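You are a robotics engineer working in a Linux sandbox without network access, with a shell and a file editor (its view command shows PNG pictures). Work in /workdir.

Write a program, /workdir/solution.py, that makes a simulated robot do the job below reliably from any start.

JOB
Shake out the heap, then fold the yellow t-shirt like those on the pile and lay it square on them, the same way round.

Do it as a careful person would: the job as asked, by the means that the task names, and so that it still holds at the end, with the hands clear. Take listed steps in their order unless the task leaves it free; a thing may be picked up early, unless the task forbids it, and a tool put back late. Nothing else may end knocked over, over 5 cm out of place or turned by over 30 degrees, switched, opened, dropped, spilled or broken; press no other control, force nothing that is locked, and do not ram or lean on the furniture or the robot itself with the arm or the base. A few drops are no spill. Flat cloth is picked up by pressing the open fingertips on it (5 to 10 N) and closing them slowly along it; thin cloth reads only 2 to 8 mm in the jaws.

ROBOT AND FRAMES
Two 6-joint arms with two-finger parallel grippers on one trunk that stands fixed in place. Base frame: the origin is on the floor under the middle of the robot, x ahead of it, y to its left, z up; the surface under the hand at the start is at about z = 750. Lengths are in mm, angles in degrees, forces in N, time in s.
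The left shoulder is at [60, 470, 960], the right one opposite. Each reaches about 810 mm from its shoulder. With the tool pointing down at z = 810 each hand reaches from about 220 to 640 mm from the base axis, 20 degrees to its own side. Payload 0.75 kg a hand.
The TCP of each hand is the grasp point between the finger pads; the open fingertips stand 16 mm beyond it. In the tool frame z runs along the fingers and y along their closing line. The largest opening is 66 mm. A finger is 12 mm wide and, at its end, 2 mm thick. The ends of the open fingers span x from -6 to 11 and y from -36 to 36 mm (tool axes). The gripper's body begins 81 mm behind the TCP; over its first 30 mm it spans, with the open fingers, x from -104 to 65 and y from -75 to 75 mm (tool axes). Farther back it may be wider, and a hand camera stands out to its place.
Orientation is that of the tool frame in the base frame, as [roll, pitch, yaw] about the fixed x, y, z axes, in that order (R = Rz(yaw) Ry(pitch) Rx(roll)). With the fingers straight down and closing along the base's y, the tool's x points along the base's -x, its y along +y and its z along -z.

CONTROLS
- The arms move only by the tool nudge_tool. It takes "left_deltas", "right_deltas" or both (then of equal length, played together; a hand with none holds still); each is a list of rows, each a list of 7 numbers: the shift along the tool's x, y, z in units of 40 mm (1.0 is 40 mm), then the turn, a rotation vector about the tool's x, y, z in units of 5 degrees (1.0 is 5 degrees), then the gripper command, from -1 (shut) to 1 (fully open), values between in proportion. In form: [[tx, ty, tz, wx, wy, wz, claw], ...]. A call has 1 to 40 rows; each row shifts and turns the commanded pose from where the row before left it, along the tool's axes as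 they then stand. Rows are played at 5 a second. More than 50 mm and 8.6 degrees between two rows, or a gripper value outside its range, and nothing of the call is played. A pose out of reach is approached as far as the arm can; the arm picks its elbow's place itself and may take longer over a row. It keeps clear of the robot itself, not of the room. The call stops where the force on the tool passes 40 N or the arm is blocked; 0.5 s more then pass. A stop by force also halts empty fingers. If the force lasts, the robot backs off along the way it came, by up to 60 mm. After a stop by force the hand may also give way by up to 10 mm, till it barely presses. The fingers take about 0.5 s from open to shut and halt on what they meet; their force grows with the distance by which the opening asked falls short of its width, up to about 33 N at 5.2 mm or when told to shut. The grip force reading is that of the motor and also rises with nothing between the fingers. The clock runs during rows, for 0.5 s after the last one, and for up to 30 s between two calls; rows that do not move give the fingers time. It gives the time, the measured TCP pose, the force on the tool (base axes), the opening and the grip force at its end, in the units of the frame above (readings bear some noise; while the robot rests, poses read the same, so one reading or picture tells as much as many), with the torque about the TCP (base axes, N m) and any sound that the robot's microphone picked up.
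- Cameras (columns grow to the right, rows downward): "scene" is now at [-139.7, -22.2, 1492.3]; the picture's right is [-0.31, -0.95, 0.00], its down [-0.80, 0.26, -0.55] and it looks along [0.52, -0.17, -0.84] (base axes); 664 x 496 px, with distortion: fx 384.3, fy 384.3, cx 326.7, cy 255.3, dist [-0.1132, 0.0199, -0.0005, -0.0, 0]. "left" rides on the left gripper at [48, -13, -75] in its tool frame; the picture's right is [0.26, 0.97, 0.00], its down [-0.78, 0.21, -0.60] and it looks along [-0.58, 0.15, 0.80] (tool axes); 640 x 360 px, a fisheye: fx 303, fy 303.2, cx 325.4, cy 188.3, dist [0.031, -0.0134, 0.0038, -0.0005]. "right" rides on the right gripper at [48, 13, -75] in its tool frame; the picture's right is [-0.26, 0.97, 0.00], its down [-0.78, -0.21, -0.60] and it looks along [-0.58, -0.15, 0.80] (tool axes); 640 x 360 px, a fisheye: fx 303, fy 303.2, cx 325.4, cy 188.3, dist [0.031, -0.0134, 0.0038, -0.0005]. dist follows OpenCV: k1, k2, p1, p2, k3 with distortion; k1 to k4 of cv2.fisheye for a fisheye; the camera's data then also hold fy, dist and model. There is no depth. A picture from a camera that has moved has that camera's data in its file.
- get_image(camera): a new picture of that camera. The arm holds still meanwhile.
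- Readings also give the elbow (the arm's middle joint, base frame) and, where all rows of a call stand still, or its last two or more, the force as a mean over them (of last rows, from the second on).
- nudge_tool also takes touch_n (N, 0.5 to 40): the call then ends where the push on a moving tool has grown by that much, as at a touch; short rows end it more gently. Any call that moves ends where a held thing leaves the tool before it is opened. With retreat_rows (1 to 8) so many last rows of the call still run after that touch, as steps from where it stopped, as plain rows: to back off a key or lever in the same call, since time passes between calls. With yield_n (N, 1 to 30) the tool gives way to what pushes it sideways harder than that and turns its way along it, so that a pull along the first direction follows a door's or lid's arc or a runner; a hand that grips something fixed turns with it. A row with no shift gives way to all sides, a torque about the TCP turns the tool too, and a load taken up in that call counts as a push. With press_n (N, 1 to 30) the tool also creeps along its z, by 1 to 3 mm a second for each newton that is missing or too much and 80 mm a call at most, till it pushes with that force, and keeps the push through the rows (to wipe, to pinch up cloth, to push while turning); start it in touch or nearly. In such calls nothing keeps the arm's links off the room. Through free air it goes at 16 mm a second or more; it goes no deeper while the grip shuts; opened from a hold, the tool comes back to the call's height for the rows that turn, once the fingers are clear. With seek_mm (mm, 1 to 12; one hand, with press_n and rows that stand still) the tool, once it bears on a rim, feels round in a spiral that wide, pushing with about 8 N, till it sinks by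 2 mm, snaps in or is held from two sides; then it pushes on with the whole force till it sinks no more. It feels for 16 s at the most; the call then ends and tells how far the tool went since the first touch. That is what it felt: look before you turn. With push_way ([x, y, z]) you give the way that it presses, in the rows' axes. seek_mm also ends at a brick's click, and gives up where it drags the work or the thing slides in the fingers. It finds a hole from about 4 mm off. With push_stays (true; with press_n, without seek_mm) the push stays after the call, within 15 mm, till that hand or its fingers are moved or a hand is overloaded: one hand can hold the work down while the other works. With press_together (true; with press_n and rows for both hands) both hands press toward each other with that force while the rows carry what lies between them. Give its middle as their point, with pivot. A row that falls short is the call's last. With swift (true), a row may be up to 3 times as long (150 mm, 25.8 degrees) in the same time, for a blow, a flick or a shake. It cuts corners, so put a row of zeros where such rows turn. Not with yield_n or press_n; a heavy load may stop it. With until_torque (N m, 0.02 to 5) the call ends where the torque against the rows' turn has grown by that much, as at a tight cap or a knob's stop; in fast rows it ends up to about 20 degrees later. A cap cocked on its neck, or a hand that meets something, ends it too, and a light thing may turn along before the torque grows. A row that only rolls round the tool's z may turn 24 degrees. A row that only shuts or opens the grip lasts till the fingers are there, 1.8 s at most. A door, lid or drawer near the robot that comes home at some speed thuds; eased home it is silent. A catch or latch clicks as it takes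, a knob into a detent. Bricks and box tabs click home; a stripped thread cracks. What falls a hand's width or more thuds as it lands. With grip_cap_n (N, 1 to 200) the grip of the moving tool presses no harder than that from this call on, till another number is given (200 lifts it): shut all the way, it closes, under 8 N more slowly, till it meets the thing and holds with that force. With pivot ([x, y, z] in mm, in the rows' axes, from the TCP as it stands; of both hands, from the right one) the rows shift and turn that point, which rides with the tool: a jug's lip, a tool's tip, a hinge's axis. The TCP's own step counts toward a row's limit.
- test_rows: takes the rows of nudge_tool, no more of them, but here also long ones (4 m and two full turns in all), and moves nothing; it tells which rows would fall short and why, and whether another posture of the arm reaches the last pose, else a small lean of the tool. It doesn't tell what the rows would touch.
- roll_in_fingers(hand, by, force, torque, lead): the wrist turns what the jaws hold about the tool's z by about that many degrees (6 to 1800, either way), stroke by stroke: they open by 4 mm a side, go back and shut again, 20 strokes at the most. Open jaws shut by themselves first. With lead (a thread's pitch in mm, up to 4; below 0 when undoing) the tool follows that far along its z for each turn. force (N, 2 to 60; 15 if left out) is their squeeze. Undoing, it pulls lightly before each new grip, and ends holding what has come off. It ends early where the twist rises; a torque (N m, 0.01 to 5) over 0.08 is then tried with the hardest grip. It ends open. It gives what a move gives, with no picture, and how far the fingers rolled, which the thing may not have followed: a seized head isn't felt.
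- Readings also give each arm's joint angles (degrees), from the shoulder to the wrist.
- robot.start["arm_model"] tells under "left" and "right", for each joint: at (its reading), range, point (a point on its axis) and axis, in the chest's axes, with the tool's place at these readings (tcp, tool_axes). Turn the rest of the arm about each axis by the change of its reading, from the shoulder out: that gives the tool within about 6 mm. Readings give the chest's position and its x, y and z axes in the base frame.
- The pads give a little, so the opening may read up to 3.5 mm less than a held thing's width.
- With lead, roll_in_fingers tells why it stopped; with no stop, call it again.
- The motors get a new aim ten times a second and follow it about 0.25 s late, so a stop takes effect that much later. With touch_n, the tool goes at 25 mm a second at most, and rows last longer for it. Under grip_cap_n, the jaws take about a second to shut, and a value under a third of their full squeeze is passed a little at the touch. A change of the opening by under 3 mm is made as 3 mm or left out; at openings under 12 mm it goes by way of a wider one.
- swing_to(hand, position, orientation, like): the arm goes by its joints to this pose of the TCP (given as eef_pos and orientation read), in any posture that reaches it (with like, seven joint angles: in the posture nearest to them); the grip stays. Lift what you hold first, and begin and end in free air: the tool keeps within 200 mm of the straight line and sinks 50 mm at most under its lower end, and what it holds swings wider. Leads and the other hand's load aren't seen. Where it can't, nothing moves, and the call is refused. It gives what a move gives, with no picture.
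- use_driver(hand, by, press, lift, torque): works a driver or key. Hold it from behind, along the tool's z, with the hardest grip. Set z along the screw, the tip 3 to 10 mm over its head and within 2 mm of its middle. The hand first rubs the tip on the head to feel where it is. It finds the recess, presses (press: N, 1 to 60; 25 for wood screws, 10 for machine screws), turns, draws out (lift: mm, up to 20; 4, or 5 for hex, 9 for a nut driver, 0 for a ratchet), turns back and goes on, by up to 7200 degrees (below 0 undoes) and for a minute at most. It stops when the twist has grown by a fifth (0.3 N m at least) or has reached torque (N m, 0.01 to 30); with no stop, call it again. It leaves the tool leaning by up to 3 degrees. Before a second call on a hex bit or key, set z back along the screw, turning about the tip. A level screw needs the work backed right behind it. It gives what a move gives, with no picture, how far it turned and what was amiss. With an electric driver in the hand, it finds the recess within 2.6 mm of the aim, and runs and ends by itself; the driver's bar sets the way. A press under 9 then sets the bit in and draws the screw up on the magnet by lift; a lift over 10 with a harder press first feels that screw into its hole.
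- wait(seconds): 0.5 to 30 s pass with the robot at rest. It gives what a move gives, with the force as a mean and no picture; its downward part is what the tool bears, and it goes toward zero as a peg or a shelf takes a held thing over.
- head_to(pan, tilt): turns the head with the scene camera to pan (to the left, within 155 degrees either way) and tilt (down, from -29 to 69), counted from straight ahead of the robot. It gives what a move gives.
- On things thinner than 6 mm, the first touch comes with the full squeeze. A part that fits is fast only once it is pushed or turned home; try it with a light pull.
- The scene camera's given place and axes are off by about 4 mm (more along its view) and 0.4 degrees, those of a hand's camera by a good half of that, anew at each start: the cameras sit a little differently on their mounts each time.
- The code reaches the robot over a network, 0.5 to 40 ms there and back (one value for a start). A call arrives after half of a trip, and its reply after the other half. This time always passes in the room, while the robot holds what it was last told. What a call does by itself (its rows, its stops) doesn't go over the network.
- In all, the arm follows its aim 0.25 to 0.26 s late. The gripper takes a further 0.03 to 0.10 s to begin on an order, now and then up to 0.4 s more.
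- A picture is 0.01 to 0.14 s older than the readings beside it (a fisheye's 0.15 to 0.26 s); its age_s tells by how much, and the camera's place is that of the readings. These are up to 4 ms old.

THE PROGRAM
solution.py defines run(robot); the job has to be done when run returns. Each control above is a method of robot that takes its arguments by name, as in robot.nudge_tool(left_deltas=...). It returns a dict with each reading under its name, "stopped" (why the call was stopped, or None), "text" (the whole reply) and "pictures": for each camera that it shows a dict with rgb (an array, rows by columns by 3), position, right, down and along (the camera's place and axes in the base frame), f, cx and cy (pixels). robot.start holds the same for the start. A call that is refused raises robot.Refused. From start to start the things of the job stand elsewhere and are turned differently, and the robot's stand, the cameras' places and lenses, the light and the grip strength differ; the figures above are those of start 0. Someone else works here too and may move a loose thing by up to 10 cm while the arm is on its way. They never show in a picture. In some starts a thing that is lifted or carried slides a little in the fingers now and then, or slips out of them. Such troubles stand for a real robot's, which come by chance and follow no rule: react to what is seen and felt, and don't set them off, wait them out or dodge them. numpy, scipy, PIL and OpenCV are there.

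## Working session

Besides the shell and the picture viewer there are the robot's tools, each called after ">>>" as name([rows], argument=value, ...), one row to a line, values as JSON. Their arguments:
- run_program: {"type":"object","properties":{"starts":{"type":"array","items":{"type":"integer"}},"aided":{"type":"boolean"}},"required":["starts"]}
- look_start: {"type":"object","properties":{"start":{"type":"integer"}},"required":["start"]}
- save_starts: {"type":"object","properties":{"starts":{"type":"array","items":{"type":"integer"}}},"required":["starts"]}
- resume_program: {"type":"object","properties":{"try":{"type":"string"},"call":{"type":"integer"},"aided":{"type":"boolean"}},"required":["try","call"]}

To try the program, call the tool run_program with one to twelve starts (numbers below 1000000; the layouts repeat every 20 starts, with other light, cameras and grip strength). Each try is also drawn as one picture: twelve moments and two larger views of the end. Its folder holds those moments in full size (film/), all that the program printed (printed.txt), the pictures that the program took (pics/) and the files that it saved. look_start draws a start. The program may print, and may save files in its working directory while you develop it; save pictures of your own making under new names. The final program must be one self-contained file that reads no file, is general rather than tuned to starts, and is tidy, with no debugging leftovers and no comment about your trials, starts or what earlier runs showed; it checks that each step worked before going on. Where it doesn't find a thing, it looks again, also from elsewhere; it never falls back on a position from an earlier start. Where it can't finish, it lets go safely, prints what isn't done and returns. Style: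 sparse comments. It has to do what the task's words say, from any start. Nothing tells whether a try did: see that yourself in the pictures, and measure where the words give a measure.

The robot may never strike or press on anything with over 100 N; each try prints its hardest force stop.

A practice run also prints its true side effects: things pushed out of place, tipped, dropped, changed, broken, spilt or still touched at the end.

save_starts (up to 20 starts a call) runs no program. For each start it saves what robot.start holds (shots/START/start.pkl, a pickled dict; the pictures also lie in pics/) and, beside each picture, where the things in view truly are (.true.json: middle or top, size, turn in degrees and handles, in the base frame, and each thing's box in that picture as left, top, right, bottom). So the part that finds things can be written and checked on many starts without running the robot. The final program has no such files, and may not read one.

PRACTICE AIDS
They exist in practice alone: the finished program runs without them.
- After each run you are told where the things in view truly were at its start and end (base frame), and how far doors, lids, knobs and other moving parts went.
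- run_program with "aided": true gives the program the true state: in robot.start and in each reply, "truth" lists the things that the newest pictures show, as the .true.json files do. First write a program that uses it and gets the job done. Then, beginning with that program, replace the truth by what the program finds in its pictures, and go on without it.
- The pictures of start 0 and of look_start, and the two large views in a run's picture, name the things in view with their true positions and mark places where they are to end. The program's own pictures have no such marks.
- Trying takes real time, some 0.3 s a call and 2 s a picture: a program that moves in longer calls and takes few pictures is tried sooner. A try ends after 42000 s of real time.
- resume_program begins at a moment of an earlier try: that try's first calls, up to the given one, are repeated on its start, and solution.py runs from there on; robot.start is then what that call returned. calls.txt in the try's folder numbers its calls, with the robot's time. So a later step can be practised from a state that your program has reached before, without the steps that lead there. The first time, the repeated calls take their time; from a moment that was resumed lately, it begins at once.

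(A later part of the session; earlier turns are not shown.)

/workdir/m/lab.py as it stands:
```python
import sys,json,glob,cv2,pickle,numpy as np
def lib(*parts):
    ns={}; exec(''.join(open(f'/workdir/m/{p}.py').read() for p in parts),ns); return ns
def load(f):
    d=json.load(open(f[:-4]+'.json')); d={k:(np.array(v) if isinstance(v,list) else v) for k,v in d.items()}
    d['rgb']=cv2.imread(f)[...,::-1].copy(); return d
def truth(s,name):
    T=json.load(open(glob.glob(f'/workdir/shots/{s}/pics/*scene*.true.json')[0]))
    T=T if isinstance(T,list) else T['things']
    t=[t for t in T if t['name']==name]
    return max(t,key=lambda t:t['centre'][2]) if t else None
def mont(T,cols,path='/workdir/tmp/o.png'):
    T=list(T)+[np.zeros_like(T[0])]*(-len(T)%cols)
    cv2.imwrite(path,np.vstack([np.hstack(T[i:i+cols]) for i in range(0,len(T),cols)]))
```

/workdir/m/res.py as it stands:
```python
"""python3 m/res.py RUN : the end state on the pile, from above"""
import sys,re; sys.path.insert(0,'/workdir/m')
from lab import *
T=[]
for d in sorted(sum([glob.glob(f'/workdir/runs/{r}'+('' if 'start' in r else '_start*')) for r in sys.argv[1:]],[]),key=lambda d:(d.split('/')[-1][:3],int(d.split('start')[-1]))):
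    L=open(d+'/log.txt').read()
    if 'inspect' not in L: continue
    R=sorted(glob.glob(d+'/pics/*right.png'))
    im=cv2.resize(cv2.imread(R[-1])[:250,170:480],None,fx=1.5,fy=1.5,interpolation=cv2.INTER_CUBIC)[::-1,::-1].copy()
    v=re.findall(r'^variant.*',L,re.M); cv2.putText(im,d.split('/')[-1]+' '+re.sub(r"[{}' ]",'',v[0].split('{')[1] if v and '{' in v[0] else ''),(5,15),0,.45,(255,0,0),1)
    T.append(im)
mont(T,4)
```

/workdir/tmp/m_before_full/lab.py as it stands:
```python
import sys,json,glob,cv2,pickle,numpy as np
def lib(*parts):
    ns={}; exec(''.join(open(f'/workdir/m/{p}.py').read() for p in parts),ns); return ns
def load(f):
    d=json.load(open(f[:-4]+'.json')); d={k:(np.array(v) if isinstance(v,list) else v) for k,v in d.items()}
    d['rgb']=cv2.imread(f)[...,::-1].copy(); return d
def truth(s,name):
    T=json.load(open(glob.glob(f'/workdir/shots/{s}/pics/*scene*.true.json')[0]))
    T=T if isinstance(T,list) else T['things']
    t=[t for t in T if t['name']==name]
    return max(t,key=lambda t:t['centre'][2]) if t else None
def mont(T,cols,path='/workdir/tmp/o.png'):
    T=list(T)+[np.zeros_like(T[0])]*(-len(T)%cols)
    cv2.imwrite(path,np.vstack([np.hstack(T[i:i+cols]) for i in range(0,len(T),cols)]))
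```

```bash
cd /workdir && for s in 2 6 7 8 14 16 18 4 11 13 17 12; do echo "== $s"; grep -E "^variant|^measure|^fold|^strip|^top|^packet|Not done|Trying|RETRY|SHORT" runs/034_start$s/log.txt | cut -c1-170; done; python3 m/res.py 034
```

```text
== 2
variant 2 {'roll': 0}
measure 1.0 [157, 159, 154, 160, 152, 162, 203, 233, 145, 149]
fold right 155.4 206
measure 1.0 [161, 77, 156, 84, 152, 88, 203, 95, 140, 102]
fold left 156.8 191.4
strip [649.9  22.5] 3.9 [76, 74, 81, 81, 84, 86, 87, 86, 94, 91]
top -343.4 length 227.2
top -343.4 length 219.2
packet [417.2   0.8] 1.4 top -119.2 end 112.9 [89, 92, 90, 90, 93, 89, 91, 93]
== 6
variant 6 {'roll': 80}
measure 2.7 [157, 160, 156, 162, 156, 165, 189, 232, 143, 166]
fold right 156.0 206
measure 2.3 [159, 65, 156, 73, 154, 82, 188, 86, 137, 94]
fold left 155.3 175.6
strip [645.1  36.5] 4.5 [72, 66, 76, 76, 79, 85, 92, 88, 99, 96]
top -346.3 length 221.9
packet [417.8  12.7] 7.4 top -121.0 end 113.3 [99, 90, 92, 90, 84, 89, 85, 88]
== 7
variant 7 {'roll': 0}
measure 0.4 [154, 156, 155, 161, 155, 163, 181, 238, 134, 148]
fold right 152.2 214
measure 0.1 [150, 70, 150, 78, 150, 82, 179, 83, 132, 75]
fold left 145.9 166.9
Not done: stopped in row 3 (left hand): the arm was blocked (arm near the other arm); the commanded pose is now the measured one
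== 8
variant 8 {'roll': 80}
measure -2.2 [154, 158, 158, 159, 156, 162, 196, 236, 151, 145]
fold right 153.7 214
measure -1.8 [151, 63, 153, 72, 153, 81, 194, 85, 145, 90]
fold left 146.7 182.2
strip [640.    8.7] 0.2 [69, 63, 74, 72, 74, 82, 94, 86, 99, 89]
top -357.9 length 215.9
packet [402.6 -10.6] -0.9 top -123.3 end 111.4 [96, 91, 92, 92, 87, 89, 80, 92]
== 14
variant 14 {'roll': 0}
measure -5.4 [145, 151, 155, 155, 148, 164, 174, 219, 134, 114]
fold right 147.1 207.1
measure -5.1 [145, 85, 152, 90, 147, 91, 175, 86, 130, 84]
fold left 141.2 162.8
strip [654.9 -19.9] -6.5 [67, 80, 91, 86, 84, 87, 82, 84, 80, 84]
top -372.0 length 231.2
top -372.0 length 214.0
packet [393.3   2.3] -16.9 top -122.4 end 113.1 [124, 110, 119, 109, 106, 110, 90, 110]
SHORT left 3 [ 219.6 -291.7  850. ]
Not done: the shirt or the pile is not in sight
== 16
variant 16 {'roll': 80}
measure -1.6 [154, 157, 154, 161, 153, 163, 184, 236, 144, 149]
fold right 152.5 214
measure -2.7 [151, 73, 150, 81, 147, 88, 177, 92, 142, 98]
fold left 147.0 165.4
strip [638.2   1.3] -2.2 [80, 61, 70, 72, 63, 82, 118, 87, 92, 92]
top -356.3 length 213.1
top -356.3 length 214.0
packet [395.8  12.5] -2.2 top -117.3 end 109.5 [88, 95, 122, 92, 94, 90, 86, 95]
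== 18
variant 18 {'roll': 0}
measure -2.7 [157, 161, 156, 165, 153, 168, 182, 232, 145, 146]
fold right 157.3 214
SHORT right 6 [639.8  13.8 773. ]
measure -2.8 [160, 69, 157, 77, 153, 82, 180, 86, 141, 87]
fold left 155.7 167.9
strip [668.2  20.7] -1.5 [72, 70, 78, 76, 80, 82, 93, 85, 94, 85]
top -365.5 length 234.8
top -365.5 length 213.8
packet [407.2  42.4] 1.3 top -122.0 end 114.6 [95, 91, 89, 92, 92, 91, 84, 87]
Not done: the pile is not back in its place
== 4
variant 4 {'roll': 80}
measure -2.4 [152, 156, 156, 158, 155, 164, 181, 245, 153, 148]
fold right 152.4 206
measure -2.4 [146, 75, 152, 81, 151, 84, 181, 88, 148, 97]
fold left 141.7 168.8
strip [629.9   1.2] -0.0 [85, 64, 79, 81, 72, 87, 114, 90, 95, 95]
top -331.8 length 219.2
packet [412.8 -10.4] 0.4 top -118.4 end 115.3 [93, 105, 115, 101, 99, 96, 88, 92]
== 11
variant 11 {'roll': 0}
measure -2.5 [157, 159, 156, 161, 155, 163, 183, 234, 143, 150]
fold right 155.3 214
measure -2.7 [150, 79, 151, 80, 153, 81, 182, 82, 142, 88]
fold left 146.2 169.8
strip [640.2  10.5] -1.7 [77, 78, 80, 80, 79, 79, 99, 82, 84, 84]
top -357.1 length 233.0
top -357.1 length 216.9
packet [394.8  18.6] 0.0 top -116.1 end 111.2 [87, 83, 95, 87, 87, 89, 85, 87]
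== 13
variant 13 {'roll': 80}
measure -0.9 [156, 159, 155, 161, 153, 165, 190, 239, 137, 152]
fold right 154.6 212
measure -1.8 [148, 57, 149, 66, 148, 73, 185, 78, 134, 88]
fold left 143.6 172.5
strip [642.6  28.1] 1.5 [71, 63, 75, 74, 71, 80, 98, 80, 89, 84]
top -345.4 length 234.8
top -345.4 length 218.7
packet [409.3  22.6] 0.0 top -116.9 end 112.7 [85, 89, 103, 87, 97, 83, 75, 83]
== 17
variant 17 {'roll': 0}
measure -0.0 [154, 158, 154, 162, 151, 165, 188, 209, 121, 121]
fold right 154.4 197.0
measure -0.1 [153, 74, 151, 81, 147, 87, 188, 91, 116, 92]
fold left 149.5 176.0
strip [646.8  14.9] 2.5 [75, 72, 81, 79, 80, 82, 89, 82, 96, 81]
top -352.1 length 234.5
top -352.1 length 218.3
packet [399.9  13.5] 9.5 top -120.1 end 114.2 [92, 89, 94, 89, 82, 89, 81, 90]
== 12
variant 12 {'roll': 80}
measure -0.0 [152, 156, 157, 161, 153, 162, 179, 196, 156, 150]
fold right 151.7 184.2
measure 0.2 [161, 68, 162, 78, 154, 88, 178, 100, 151, 111]
fold left 157.1 166.3
strip [643.9  19.7] 2.5 [76, 64, 78, 79, 73, 87, 123, 96, 87, 103]
top -368.0 length 220.1
packet [392.2  15.1] 8.1 top -117.9 end 112.0 [102, 117, 133, 115, 118, 107, 84, 106]
```

View /workdir/tmp/o.png

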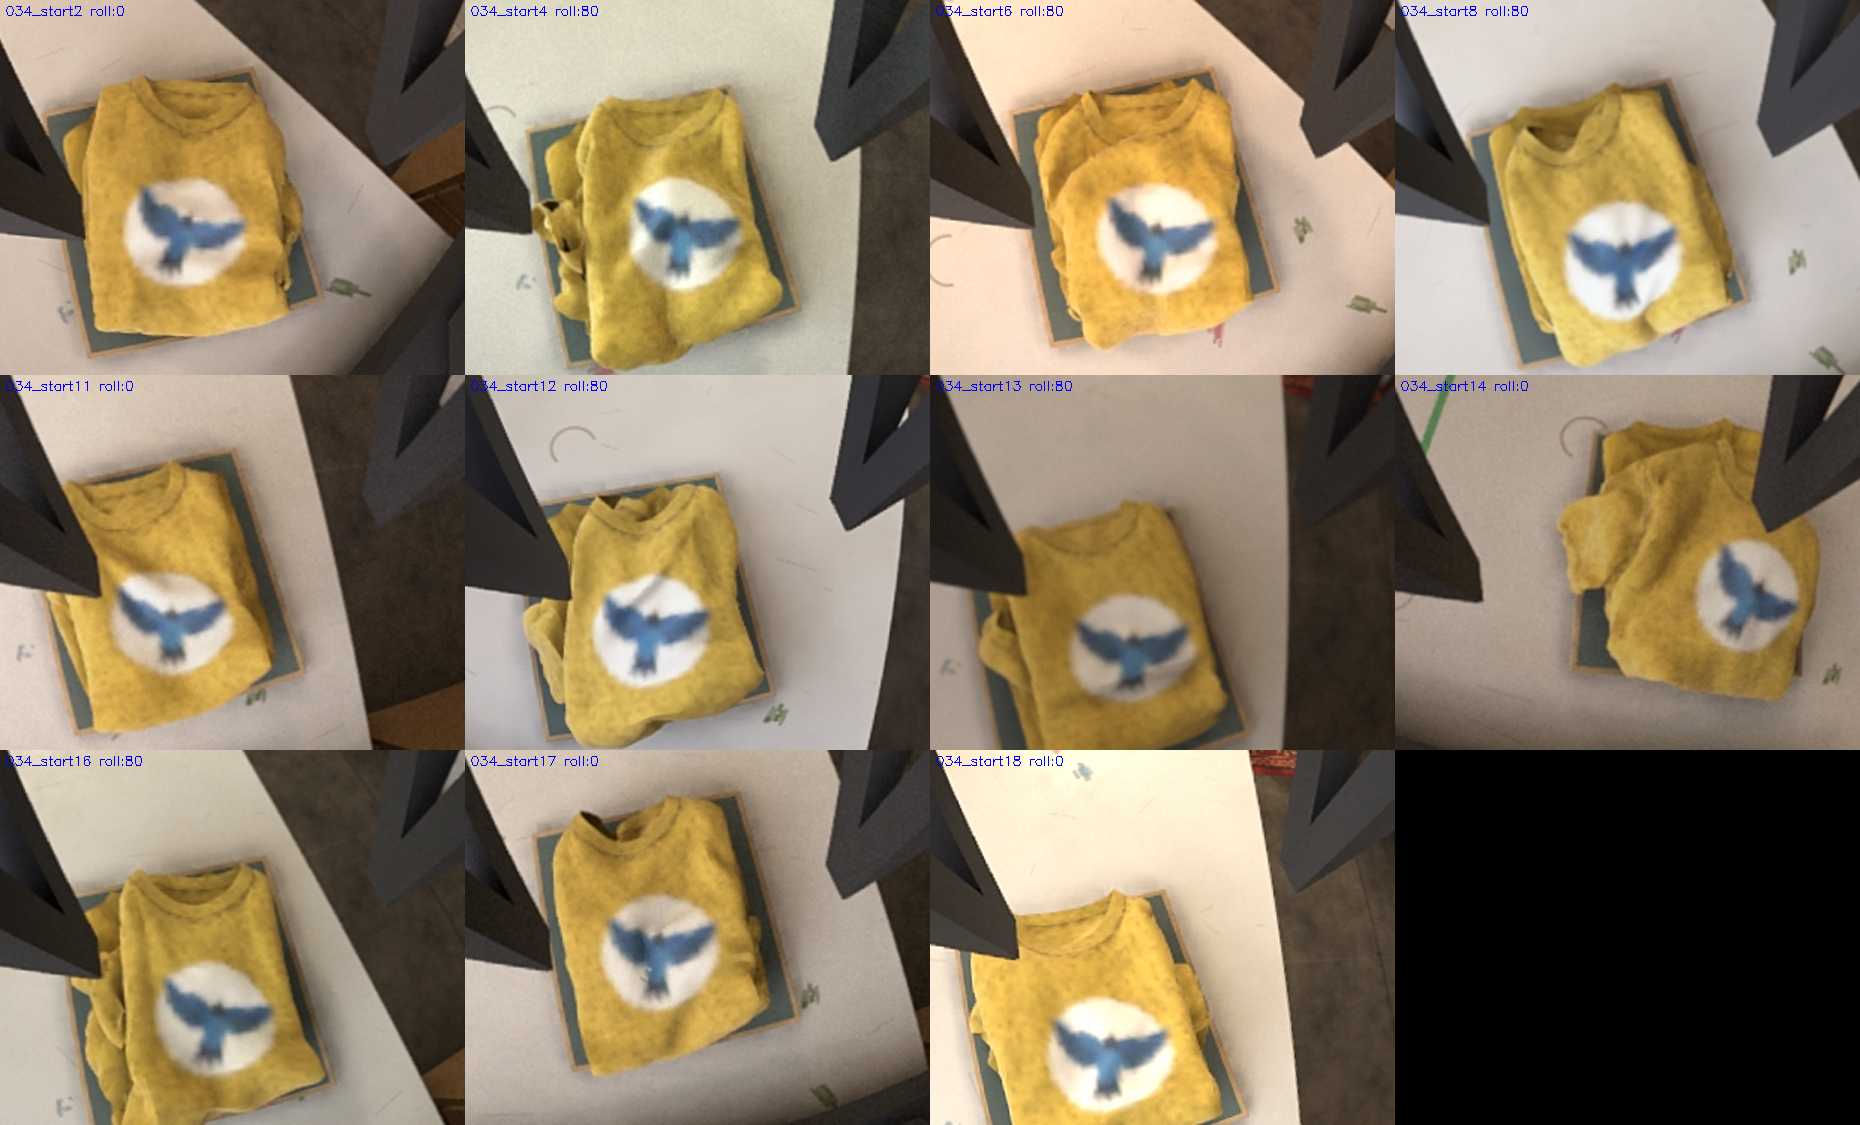

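```bash
cd /workdir && for s in 2 6 7 8 14 16 18 4 11 13 17 12; do echo "$s $(grep -m1 '^#1 ' runs/034_start$s/log.txt | awk '{print $(NF-4)}') $(grep '^#' runs/034_start$s/log.txt | tail -1 | awk '{print $(NF-4)}')"; done | tr '\n' ';'; echo; python3 m/hang.py 034; grep -B14 -A3 "Not done" runs/034_start7/log.txt | cut -c1-220; for s in 2 6 8 14 18 16; do echo == $s; grep -E "^board|^goal|Not done|stop stopped" runs/034_start$s/log.txt | cut -c1-200 | tail -n +4; done
```

```text
2 18:40 19:35;6 18:38 19:36;7 18:38 19:12;8 18:40 19:37;14 18:40 19:31;16 18:40 19:37;18 18:40 19:37;4 18:40 19:31;11 18:38 19:31;13 18:38 19:33;17 18:38 19:33;12 18:38 19:34;
2 b [ 377. -227.   -4.] cam [ 2. -6.] table v -2 hands [130. -12.] dz 3.0 hang [145, -25] L 188.5 laid [107, -50] end [108, -49] sil [np.float64(-6.5), np.float64(-10.5), np.float64(-17.0)]
4 b [ 422. -280.   26.] cam [-5.  1.] table v -18 hands [127.   0.] dz 0.0 hang [143, -46] L 192.0 laid [105, -38] end [107, -39] sil [np.float64(-24.0), np.float64(-21.5), np.float64(-23.0)]
6 b [ 403. -219.    7.] cam [2. 8.] table v -3 hands [129.   7.] dz 0.0 hang [141, -10] L 190.0 laid [93, -17] end [93, -19] sil [np.float64(-3.0), np.float64(-3.5), np.float64(-4.5)]
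8 b [ 397. -267.   17.] cam [ 1. -3.] table v -4 hands [129.  -8.] dz -1.0 hang [112, -3] L 175.5 laid [59, -16] end [59, -16] sil [np.float64(-21.5), np.float64(-23.5), np.float64(-29.5)]
11 b [ 397. -251.   14.] cam [3. 3.] table v 3 hands [129.   8.] dz 5.0 hang [137, 27] L 180.5 laid [99, 12] end [99, 12] sil [np.float64(5.0), np.float64(8.0), np.float64(4.0)]
12 b [ 430. -254.   26.] cam [ 0. -4.] table v -15 hands [137. -15.] dz -7.0 hang [110, -46] L 190.5 laid [83, -34] end [83, -28] sil [np.float64(-35.5), np.float64(-32.5), np.float64(-47.0)]
13 b [ 434. -242.   20.] cam [12. -0.] table v -8 hands [129.  -0.] dz 2.0 hang [155, -6] L 195.0 laid [117, -12] end [117, -12] sil [np.float64(4.0), np.float64(5.5), np.float64(-9.0)]
14 b [ 380. -295.   24.] cam [-3. -4.] table v -43 hands [131.  -8.] dz 5.0 hang [128, -56] L 192.5 laid [88, -70] end [83, -67] sil [np.float64(-18.5), np.float64(-28.0), np.float64(-31.5)]
16 b [ 483. -219.   21.] cam [-4. -5.] table v -2 hands [130. -11.] dz 3.0 hang [148, -16] L 182.5 laid [102, -30] end [100, -29] sil [np.float64(-11.5), np.float64(-9.5), np.float64(-13.0)]
17 b [ 397. -241.   13.] cam [ 6. -1.] table v -1 hands [128.   0.] dz 4.0 hang [137, -1] L 172.0 laid [100, 14] end [100, 14] sil [np.float64(0.0), np.float64(-6.0), np.float64(-9.5)]
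18 b [ 505. -314.   -5.] cam [7. 4.] table v -11 hands [100. 168.] dz 2.0 hang [126, 163] L 204.0 laid [94, 146] end [83, 154] sil [np.float64(-43.0), np.float64(-47.5), np.float64(-51.0)]
#63 nudge_tool pinch<take<fold_side dt 33 19:04 clock 77.6 stop None
    l [610, 156, 760] lag [0, -8, 14] F [-8, 6, 11] w 2.2 q [-47, 27, 75]
    r [336, 193, 763] lag [4, 5, 17] F [-3, -9, 9] w 5.6 q [0, 33, 0]
#64 nudge_tool pinch<take<fold_side dt 26 19:04 clock 78.3 stop None
    l [610, 156, 760] lag [0, -8, 12] F [-7, 4, 8] w 2.2 q [-47, 27, 75]
    r [336, 193, 763] lag [4, 5, 15] F [2, 5, 7] w 5.6 q [0, 33, 0]
#65 nudge_tool fold_side<do dt 201 19:08 clock 80.5 stop None
    l [615, 51, 769] lag [-3, -1, 1] F [-13, 14, 3] w 1.9 q [-33, 48, 62]
    r [333, 97, 765] lag [1, 1, -3] F [6, 13, 0] w 5.6 q [0, 44, 0]
#66 nudge_tool fold_side<do dt 227 19:11 clock 87.3 stop stopped in row 3 (left hand): the arm was blocked (arm near the other arm); the commanded pose is now the measured one
    TEXT stops so far: 1
    TEXT stopped in row 3 (left hand): the arm was blocked (arm near the other arm); the commanded pose is now the measured one
    l [615, 47, 770] lag [-3, 22, -83] F [-4, 2, 1] w 22.0 q [-33, 48, 62]
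    r [335, 95, 769] lag [3, 13, -91] F [-5, -13, 3] w 22.6 q [-1, 43, 0]
Not done: stopped in row 3 (left hand): the arm was blocked (arm near the other arm); the commanded pose is now the measured one
Traceback (most recent call last):
  File "solution.py", line 1057, in run
    step()
== 2
board [ 431. -340.  -31.] true [ 429. -335.  -31.]
goal [ 431. -340.  -31.] plan (array([ 438., -484.,   59.]), array([ 527., -376.,   82.]), ('right', 14))
board [ 459.  -252.    -9.5] true [ 456. -247.  -10.]
goal [ 431. -340.  -31.] plan (array([ 590., -258.,  170.]), array([ 511., -239.,  174.]), ('right', 0))
board [ 376.  -244.    -7.5] true [ 373. -239.   -7.]
goal [ 431. -340.  -31.] plan (array([ 440., -373.,   82.]), array([ 452., -348.,   87.]), ('right', 14))
board [ 379. -233.   -4.] true [ 377. -228.   -4.]
goal [ 431. -340.  -31.] plan (array([ 450., -358.,   86.]), array([ 456., -345.,   88.]), ('right', 14))
board [ 379. -233.   -4.] true [ 377. -228.   -4.]
goal [ 431. -340.  -31.] plan (array([ 450., -358.,   86.]), array([ 456., -345.,   88.]), ('right', 14))
board [ 379. -233.   -4.] true [ 377. -228.   -4.]
goal [ 431. -340.  -31.] plan (array([ 450., -358.,   86.]), array([ 456., -345.,   88.]), ('right', 14))
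board [ 379. -233.   -4.] true [ 377. -227.   -4.]
goal [ 431. -340.  -31.] plan (array([ 450., -358.,   86.]), array([ 456., -345.,   88.]), ('right', 14))
board [ 379. -233.   -4.] true [ 377. -227.   -4.]
goal [ 431. -340.  -31.] plan (array([ 255., -144.,   -4.]), array([ 395., -129.,  -27.]), ('right', 0))
board [ 468.  -274.   -30.5] true [ 466. -268.  -30.]
goal [ 431. -340.  -31.] plan (array([ 529., -171.,  240.]), array([ 488., -240.,  240.]), ('right', 0))
board [ 421.  -349.   -30.5] true [ 418. -343.  -30.]
== 6
board [ 482.  -336.   -17.5] true [ 481. -346.  -18.]
board [ 482.  -336.   -17.5] true [ 481. -346.  -18.]
board [ 482.  -336.   -17.5] true [ 481. -346.  -18.]
goal [ 497.  -302.   -26.5] plan (array([ 616., -345.,  162.]), array([ 538., -308.,  170.]), ('right', 0))
board [ 393. -318.  -13.] true [ 393. -326.  -13.]
goal [ 497.  -302.   -26.5] plan (array([ 444., -453.,   77.]), array([ 495., -323.,  100.]), ('right', 14))
board [ 404.  -211.     7.5] true [ 403. -219.    7.]
#114 nudge_tool pinch<take<turn_onto_pile dt 78 19:20 clock 147.3 stop stopped in row 3 (right hand): the held thing left the tool; the commanded pose is now the measured one
board [ 404.  -211.     7.5] true [ 403. -219.    7.]
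goal [ 497.  -302.   -26.5] plan (array([468., -82., 278.]), array([ 497., -160.,  264.]), ('right', 0))
board [ 392. -266.   -7.] true [ 391. -274.   -7.]
goal [ 497.  -302.   -26.5] plan (array([ 271., -187.,   -7.]), array([ 410., -182.,  -27.]), ('right', 0))
board [ 491. -299.  -29.] true [ 490. -308.  -29.]
== 8
board [ 470.  -341.    -3.5] true [ 467. -337.   -4.]
goal [ 470.  -341.    -3.5] plan (array([ 602., -317.,  176.]), array([ 539., -304.,  182.]), ('right', 0))
board [ 402.  -335.    -3.5] true [ 400. -331.   -3.]
goal [ 470.  -341.    -3.5] plan (array([ 475., -460.,   86.]), array([ 501., -365.,  103.]), ('right', 14))
board [ 401. -265.    9.] true [ 399. -261.    9.]
goal [ 470.  -341.    -3.5] plan (array([ 303., -159.,  279.]), array([ 297., -215.,  288.]), ('right', 14))
board [ 414. -319.   18.] true [ 412. -316.   18.]
goal [ 470.  -341.    -3.5] plan (array([ 466., -428.,  108.]), array([ 454., -379.,  110.]), ('right', 14))
board [ 399.  -270.    16.5] true [ 397. -267.   17.]
board [ 399.  -271.    16.5] true [ 397. -267.   17.]
goal [ 470.  -341.    -3.5] plan (array([ 279., -323.,   16.]), array([ 339., -311.,   19.]), ('right', 0))
board [ 453.  -254.    17.5] true [ 450. -251.   18.]
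goal [ 470.  -341.    -3.5] plan (array([ 493., -115.,  288.]), array([ 551., -227.,  267.]), ('right', 0))
board [ 446. -342.   -7.] true [ 443. -338.   -7.]
goal [ 470.  -341.    -3.5] plan (array([ 309., -390.,   -7.]), array([ 332., -400.,   -3.]), ('right', 14))
board [ 470. -345.   -4.] true [ 467. -340.   -4.]
== 14
board [ 381. -443.   10.] true [ 382. -438.   10.]
goal [ 381. -443.   10.] plan (array([ 264., -529.,   10.]), array([ 340., -533.,   21.]), ('right', 0))
board [ 394.  -439.    11.5] true [ 394. -434.   12.]
goal [ 381. -443.   10.] plan (array([ 273., -496.,   12.]), array([ 316., -495.,   15.]), ('right', 0))
board [ 422.  -434.    13.5] true [ 422. -428.   14.]
goal [ 381. -443.   10.] plan (array([ 481., -543.,  104.]), array([ 456., -396.,  116.]), ('right', 14))
board [ 379. -300.   24.] true [ 380. -295.   24.]
board [ 359. -309.   24.] true [ 380. -295.   24.]
goal [ 381. -443.   10.] plan (array([ 354., -180.,  294.]), array([ 431., -320.,  275.]), ('right', 14))
board None true [ 414. -443.    4.]
board None true [ 414. -443.    4.]
board None true [ 414. -443.    4.]
board None true [ 414. -443.    4.]
Not done: the shirt or the pile is not in sight
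== 18
board [ 510.  -325.   -17.5] true [ 503. -329.  -17.]
goal [ 510.  -325.   -17.5] plan (array([ 470., -186.,  252.]), array([ 439., -234.,  262.]), ('right', 14))
board [ 506.  -370.    -6.5] true [ 499. -373.   -6.]
goal [ 510.  -325.   -17.5] plan (array([ 508., -491.,   84.]), array([ 519., -431.,   86.]), ('right', 14))
board [ 512.  -311.    -5.5] true [ 505. -314.   -5.]
goal [ 510.  -325.   -17.5] plan (array([ 564., -437.,   84.]), array([ 596., -277.,  108.]), ('right', 14))
board [ 504. -192.   16.] true None
goal [ 510.  -325.   -17.5] plan (array([ 599., -290.,  106.]), array([ 599., -277.,  108.]), ('right', 14))
board [ 504. -192.   16.] true None
goal [ 510.  -325.   -17.5] plan (array([ 599., -290.,  106.]), array([ 599., -277.,  108.]), ('right', 14))
board [ 504. -192.   16.] true None
goal [ 510.  -325.   -17.5] plan (array([ 599., -290.,  106.]), array([ 599., -277.,  108.]), ('right', 14))
board [ 504. -192.   16.] true None
goal [ 510.  -325.   -17.5] plan (array([ 599., -290.,  106.]), array([ 599., -277.,  108.]), ('right', 14))
#139 nudge_tool pinch<take<turn_onto_pile dt 87 19:24 clock 185.8 stop stopped in row 4 (left hand): the held thing left the tool; the commanded pose is now the measured one
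board [ 503. -192.   16.] true None
goal [ 510.  -325.   -17.5] plan (array([470., -77., 286.]), array([ 506., -202.,  286.]), ('right', 0))
board [ 536.  -317.    16.5] true [ 528. -320.   17.]
goal [ 510.  -325.   -17.5] plan None
Not done: the pile is not back in its place
== 16
board [ 490. -355.  -15.] true [ 493. -348.  -14.]
goal [ 490. -355.  -15.] plan (array([ 536., -492.,   75.]), array([ 600., -294.,  109.]), ('right', 14))
board [ 481.  -225.    20.5] true [ 483. -219.   21.]
board [ 481.  -225.    20.5] true [ 483. -219.   21.]
goal [ 490. -355.  -15.] plan (array([484., -96., 290.]), array([ 553., -241.,  271.]), ('right', 0))
board [ 509.  -361.     6.5] true [ 511. -355.    7.]
goal [ 490. -355.  -15.] plan (array([ 443., -489.,   96.]), array([ 410., -382.,   78.]), ('right', 14))
#132 nudge_tool stroke<slide_board<push_back dt 21 19:35 clock 172.6 stop stopped in row 1 (right hand): the force on the tool passed its limit at 40 N (the readings are from after the stop); the comm
board [ 514.  -286.   -11.5] true [ 517. -279.  -11.]
goal [ 490. -355.  -15.] plan (array([ 538., -168.,  258.]), array([ 524., -237.,  258.]), ('right', 0))
board [ 508. -357.   -5.] true [ 511. -350.   -5.]
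goal [ 490. -355.  -15.] plan (array([ 631., -448.,  175.]), array([ 603., -455.,  170.]), ('right', 0))
board [ 479. -352.  -10.] true [ 481. -346.  -10.]
```

```bash
cd /workdir && python3 m/seq.py 034 2,11,17,18,14,7,6,8 fold_side:0:754 fold_side:1:754 fold_half:0:758:150 bring_near:0:765:150 && cp tmp/o.png tmp/o2.png
```

```text
(no output)
```

View /workdir/tmp/o2.png

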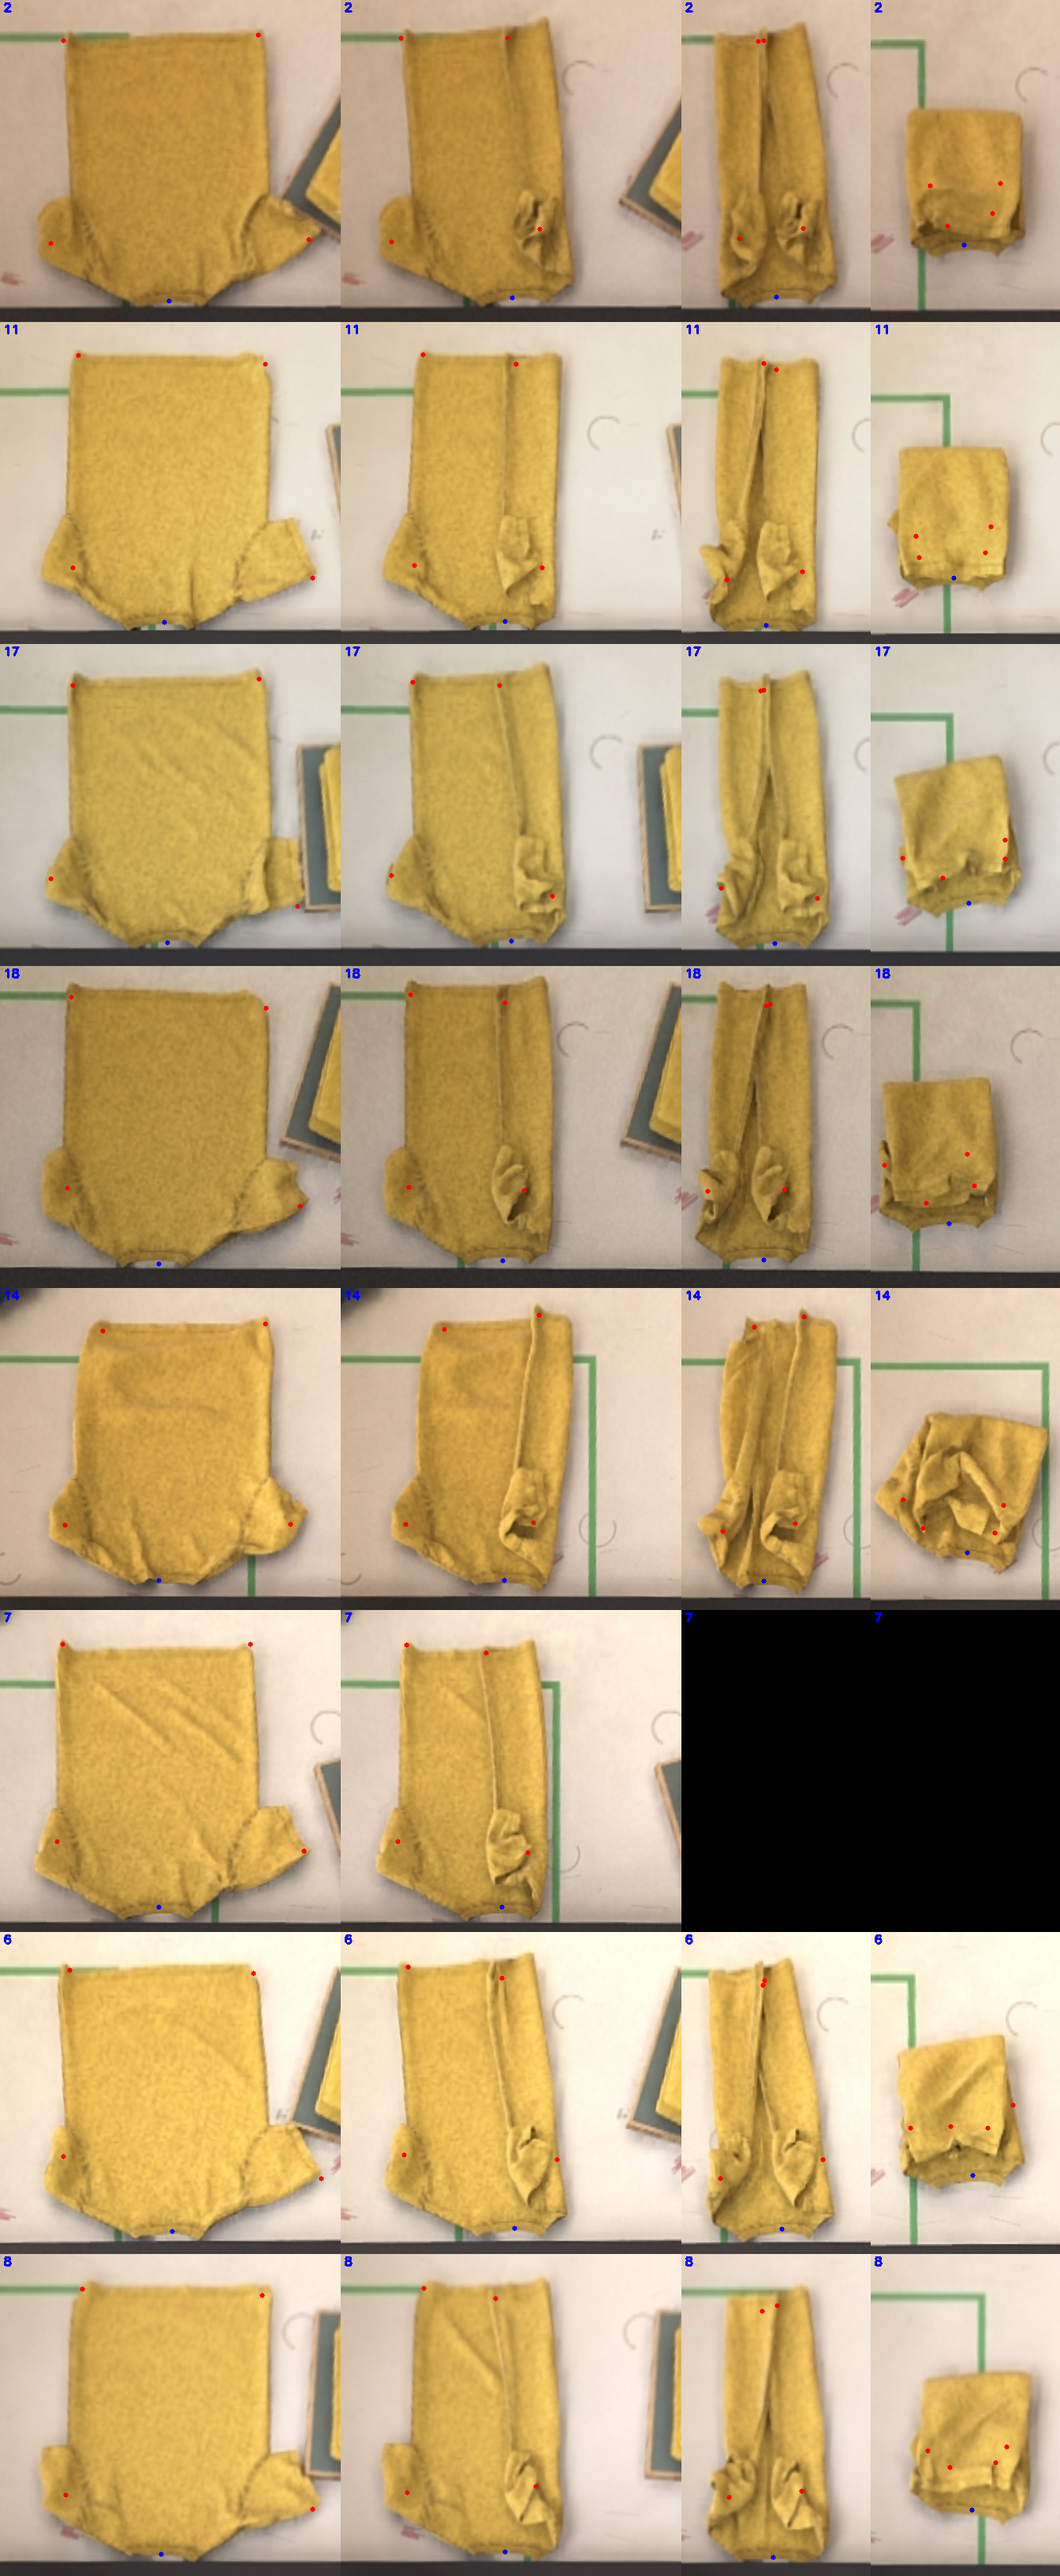

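```bash
cd /workdir && for s in 14 8 2; do echo == $s; grep -A3 -E "^goal|nudge_tool stroke" runs/034_start$s/log.txt | grep -E "^goal|stroke<|    r |    l |TEXT" | grep -v park | cut -c1-150 | awk '/^goal/{n++} n<=3 || s==8' s=$s | sed 's/nudge_tool stroke<slide_board<//' | head -75; done
```

```text
== 14
goal [ 381. -443.   10.] plan (array([ 264., -529.,   10.]), array([ 340., -533.,   21.]), ('right', 0))
#87 bring_near dt 5 19:17 clock 108.0 stop None
    r [248, -532, 759] lag [8, 1, 5] F [2, -1, 3] w 65.9 q [2, 21, -30]
#88 bring_near dt 7 19:17 clock 110.3 stop None
    r [281, -530, 764] lag [-4, 3, 10] F [-1, -1, -6] w 65.9 q [-2, 26, -26]
#89 bring_near dt 6 19:17 clock 112.0 stop None
    r [332, -534, 769] lag [-4, 1, 15] F [-6, 0, 2] w 65.9 q [-2, 31, -31]
#90 bring_near dt 3 19:17 clock 113.5 stop None
    r [302, -539, 935] lag [-4, 7, 3] F [2, 1, -4] w 65.9 q [-1, 68, -36]
    r [287, -501, 1021] lag [-19, 46, 89] F [0, 0, -4] w 65.9 q [0, 87, -18]
goal [ 381. -443.   10.] plan (array([ 273., -496.,   12.]), array([ 316., -495.,   15.]), ('right', 0))
#94 bring_near dt 7 19:17 clock 118.7 stop None
    r [250, -503, 755] lag [1, -2, 1] F [1, -1, 3] w 65.9 q [0, 20, -22]
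#95 bring_near dt 7 19:17 clock 120.8 stop None
    r [271, -499, 753] lag [-19, -2, -1] F [-10, -2, 1] w 65.9 q [0, 25, -20]
#96 bring_near dt 4 19:17 clock 121.9 stop None
    r [299, -498, 756] lag [-12, -2, 2] F [-10, -1, 6] w 65.9 q [0, 27, -22]
#97 bring_near dt 4 19:17 clock 122.6 stop None
    r [299, -498, 756] lag [-23, -5, 2] F [-24, -3, 19] w 65.9 q [0, 29, -22]
#98 bring_near dt 6 19:17 clock 124.1 stop None
    r [285, -501, 930] lag [-7, 0, -2] F [0, 2, -4] w 65.9 q [0, 68, -23]
    r [287, -500, 1021] lag [-5, 1, 89] F [0, -1, -4] w 65.9 q [0, 87, -18]
goal [ 381. -443.   10.] plan (array([ 481., -543.,  104.]), array([ 456., -396.,  116.]), ('right', 14))
#102 bring_near dt 9 19:18 clock 131.0 stop None
    r [483, -563, 751] lag [-4, 3, -1] F [-2, 0, 10] w 65.3 q [14, 58, 50]
#103 bring_near dt 8 19:18 clock 133.3 stop None
    r [462, -410, 751] lag [3, -9, -1] F [8, -4, 8] w 65.8 q [16, 51, 55]
#104 bring_near dt 4 19:18 clock 134.1 stop None
    r [458, -401, 751] lag [3, -10, -1] F [7, -4, 10] w 65.8 q [17, 50, 56]
#105 bring_near dt 4 19:18 clock 135.6 stop None
    r [461, -416, 913] lag [-7, 4, -17] F [1, 0, -5] w 65.8 q [13, 78, 61]
    l [287, 494, 1025] lag [-3, -6, -5] F [-1, -1, -2] w 45.6 q [1, 87, -18]
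== 8
goal [ 470.  -341.    -3.5] plan (array([ 602., -317.,  176.]), array([ 539., -304.,  182.]), ('right', 0))
#90 bring_near dt 9 19:17 clock 115.4 stop None
    r [628, -311, 756] lag [2, 8, 4] F [2, 1, 2] w 65.7 q [0, 76, 18]
#91 bring_near dt 4 19:17 clock 117.0 stop None
    r [554, -307, 751] lag [10, -4, -1] F [17, 2, -1] w 65.7 q [0, 57, 17]
#92 bring_near dt 3 19:17 clock 117.7 stop None
    r [545, -307, 751] lag [11, -3, -1] F [16, 3, -1] w 65.7 q [0, 56, 17]
#93 bring_near dt 3 19:17 clock 119.2 stop None
    r [564, -299, 913] lag [-2, 4, -17] F [0, 1, -4] w 65.7 q [0, 87, 16]
    l [283, 499, 1026] lag [-7, -1, -4] F [-2, -1, -2] w 46.4 q [2, 87, -19]
goal [ 470.  -341.    -3.5] plan (array([ 475., -460.,   86.]), array([ 501., -365.,  103.]), ('right', 14))
#96 bring_near dt 8 19:18 clock 125.0 stop None
    r [476, -480, 755] lag [3, 4, 3] F [0, 0, 2] w 63.8 q [21, 46, -110]
#97 bring_near dt 9 19:18 clock 127.3 stop None
    r [504, -377, 752] lag [2, -7, 0] F [-7, -5, 3] w 63.8 q [18, 51, -108]
#98 bring_near dt 4 19:18 clock 128.0 stop None
    r [503, -370, 752] lag [2, -7, 0] F [-8, -4, 1] w 63.8 q [18, 51, -108]
#99 bring_near dt 4 19:18 clock 129.6 stop None
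    r [504, -387, 917] lag [-3, 7, -13] F [1, 0, -5] w 63.8 q [15, 77, -103]
    l [283, 500, 1026] lag [-7, 0, -4] F [-2, 0, -1] w 46.4 q [1, 87, -19]
goal [ 470.  -341.    -3.5] plan (array([ 303., -159.,  279.]), array([ 297., -215.,  288.]), ('right', 14))
#102 bring_near dt 10 19:18 clock 135.8 stop None
    r [305, -132, 754] lag [6, 4, 2] F [1, 1, 2] w 63.8 q [-11, 59, -34]
#103 bring_near dt 6 19:18 clock 137.5 stop None
    r [294, -194, 752] lag [-2, 16, 0] F [2, 12, -1] w 63.8 q [-16, 47, -41]
#104 bring_near dt 3 19:18 clock 138.2 stop None
    r [298, -211, 752] lag [-2, 14, 0] F [2, 11, -2] w 63.8 q [-16, 46, -42]
#105 bring_near dt 5 19:18 clock 139.7 stop None
    r [290, -197, 920] lag [0, -2, -10] F [-1, 0, -4] w 63.8 q [-12, 77, -47]
    l [283, 500, 1027] lag [-7, 0, -3] F [-2, 1, -1] w 46.4 q [1, 87, -19]
goal [ 470.  -341.    -3.5] plan (array([ 466., -428.,  108.]), array([ 454., -379.,  110.]), ('right', 14))
#108 bring_near dt 8 19:19 clock 145.2 stop None
    r [479, -449, 754] lag [5, 2, 2] F [0, 0, 2] w 63.8 q [18, 52, 57]
#109 bring_near dt 4 19:19 clock 146.7 stop None
    r [463, -389, 749] lag [7, -6, -3] F [8, -5, -2] w 63.8 q [19, 48, 61]
#110 bring_near dt 3 19:19 clock 147.4 stop None
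    r [459, -383, 749] lag [6, -7, -3] F [9, -3, -1] w 63.8 q [19, 48, 62]
#111 bring_near dt 4 19:19 clock 148.9 stop None
    r [462, -401, 919] lag [-3, 5, -11] F [0, 1, -4] w 63.8 q [14, 76, 67]
    l [284, 500, 1027] lag [-6, 0, -3] F [-1, 0, -1] w 46.4 q [1, 87, -19]
goal [ 470.  -341.    -3.5] plan (array([ 279., -323.,   16.]), array([ 339., -311.,   19.]), ('right', 0))
#135 push_back dt 38 19:31 clock 180.4 stop None
    r [261, -326, 756] lag [5, 4, 2] F [2, 0, 5] w 66.1 q [0, 24, 20]
#136 push_back dt 73 19:33 clock 182.5 stop None
    r [285, -320, 756] lag [-9, 1, 2] F [-4, 1, -5] w 66.1 q [1, 28, 14]
#137 push_back dt 40 19:33 clock 183.8 stop None
    r [323, -311, 761] lag [-11, 1, 7] F [-10, -5, 4] w 66.1 q [1, 33, 11]
#138 push_back dt 20 19:34 clock 184.6 stop None
    r [332, -309, 761] lag [-11, 0, 7] F [-12, -6, 5] w 66.1 q [1, 34, 10]
#139 push_back dt 30 19:34 clock 186.1 stop None
    r [310, -321, 932] lag [-3, -1, 0] F [0, 0, -4] w 66.1 q [1, 67, 10]
    r [288, -499, 1022] lag [-26, -179, 90] F [0, 1, -5] w 66.1 q [0, 88, -18]
goal [ 470.  -341.    -3.5] plan (array([ 493., -115.,  288.]), array([ 551., -227.,  267.]), ('right', 0))
#143 push_back dt 11 19:34 clock 192.9 stop None
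    r [485, -96, 750] lag [-1, -3, -2] F [-4, -4, 10] w 65.4 q [0, 71, -66]
#144 push_back dt 40 19:35 clock 195.6 stop None
    r [536, -188, 750] lag [-14, 34, -2] F [6, 13, 5] w 65.7 q [1, 66, -61]
#145 push_back dt 14 19:35 clock 196.4 stop None
    r [537, -206, 750] lag [-13, 36, -2] F [11, 16, 4] w 65.7 q [1, 63, -62]
#146 push_back dt 20 19:36 clock 197.9 stop None
    r [549, -214, 905] lag [-3, -3, -25] F [-1, -1, -4] w 66.1 q [0, 94, -59]
    l [288, 502, 1027] lag [-2, 2, -3] F [-2, 0, -1] w 46.4 q [1, 87, -20]
goal [ 470.  -341.    -3.5] plan (array([ 309., -390.,   -7.]), array([ 332., -400.,   -3.]), ('right', 14))
#149 push_back dt 7 19:36 clock 202.3 stop None
    r [287, -387, 755] lag [2, -1, 1] F [1, 2, 2] w 65.7 q [-48, 11, 81]
#150 push_back dt 28 19:36 clock 204.7 stop None
    r [314, -403, 758] lag [-13, -3, 4] F [-12, -1, 2] w 65.7 q [-26, 15, 47]
#151 push_back dt 16 19:37 clock 205.6 stop None
    r [314, -403, 758] lag [-13, -3, 4] F [-11, 0, 2] w 65.7 q [-25, 15, 46]
#152 push_back dt 14 19:37 clock 206.3 stop None
    r [327, -404, 758] lag [-14, -3, 4] F [-10, 0, 3] w 65.7 q [-23, 15, 43]
#153 push_back dt 15 19:37 clock 207.9 stop None
    r [304, -401, 930] lag [-4, -2, -2] F [0, -1, -4] w 65.7 q [-8, 57, 29]
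    r [287, -499, 1021] lag [-22, -100, 89] F [0, 2, -5] w 65.7 q [0, 87, -17]
== 2
goal [ 431. -340.  -31.] plan (array([ 438., -484.,   59.]), array([ 527., -376.,   82.]), ('right', 14))
#89 bring_near dt 7 19:16 clock 108.5 stop None
    r [429, -501, 754] lag [4, 3, 0] F [1, -1, 4] w 65.5 q [27, 34, -94]
#90 bring_near dt 6 19:16 clock 110.8 stop None
    r [452, -471, 754] lag [-5, -1, 0] F [-10, -3, 2] w 65.5 q [24, 36, -91]
#91 bring_near dt 9 19:17 clock 113.4 stop None
    r [524, -388, 755] lag [-2, -6, 1] F [-10, -4, 2] w 65.5 q [20, 48, -90]
#92 bring_near dt 3 19:17 clock 114.2 stop None
    r [525, -382, 756] lag [-2, -7, 2] F [-9, -4, 2] w 65.5 q [19, 48, -90]
#93 bring_near dt 3 19:17 clock 115.7 stop None
    r [518, -403, 920] lag [-4, 3, -12] F [0, 0, -4] w 65.5 q [16, 73, -85]
    r [292, -499, 1027] lag [-231, -93, 95] F [7, 1, 2] w 65.5 q [0, 88, -18]
goal [ 431. -340.  -31.] plan (array([ 590., -258.,  170.]), array([ 511., -239.,  174.]), ('right', 0))
#97 bring_near dt 7 19:17 clock 122.7 stop None
    r [610, -260, 750] lag [-4, 1, -2] F [7, 2, 11] w 65.3 q [0, 79, 30]
#98 bring_near dt 6 19:17 clock 124.4 stop None
    r [530, -254, 751] lag [14, -15, -1] F [19, 3, 3] w 65.9 q [-1, 57, 32]
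#99 bring_near dt 3 19:17 clock 125.1 stop None
    r [516, -252, 751] lag [16, -14, -1] F [18, 3, 4] w 65.9 q [-1, 55, 33]
#100 bring_near dt 4 19:17 clock 126.6 stop None
    r [525, -241, 907] lag [-7, -1, -23] F [0, 1, -3] w 65.9 q [0, 86, 32]
    l [286, 497, 1028] lag [-4, -3, -2] F [-2, 0, -2] w 46.0 q [1, 88, -18]
goal [ 431. -340.  -31.] plan (array([ 440., -373.,   82.]), array([ 452., -348.,   87.]), ('right', 14))
#103 bring_near dt 8 19:17 clock 131.9 stop None
    r [434, -399, 753] lag [-2, -2, -1] F [1, -1, 8] w 65.9 q [23, 37, -97]
#104 bring_near dt 7 19:17 clock 134.2 stop None
    r [445, -363, 756] lag [-6, -10, 2] F [-2, -3, 3] w 65.9 q [21, 40, -94]
#105 bring_near dt 3 19:17 clock 135.2 stop None
    r [445, -363, 756] lag [-6, -10, 2] F [-3, -3, 2] w 65.9 q [21, 40, -94]
#106 bring_near dt 3 19:18 clock 135.9 stop None
    r [443, -355, 756] lag [-8, -12, 2] F [-8, -6, 2] w 65.9 q [21, 40, -93]
#107 bring_near dt 3 19:18 clock 137.4 stop None
    r [441, -376, 924] lag [-9, -1, -8] F [0, 0, -5] w 65.9 q [14, 69, -86]
    r [291, -498, 1027] lag [-159, -123, 95] F [6, 0, 3] w 65.9 q [0, 88, -18]
```

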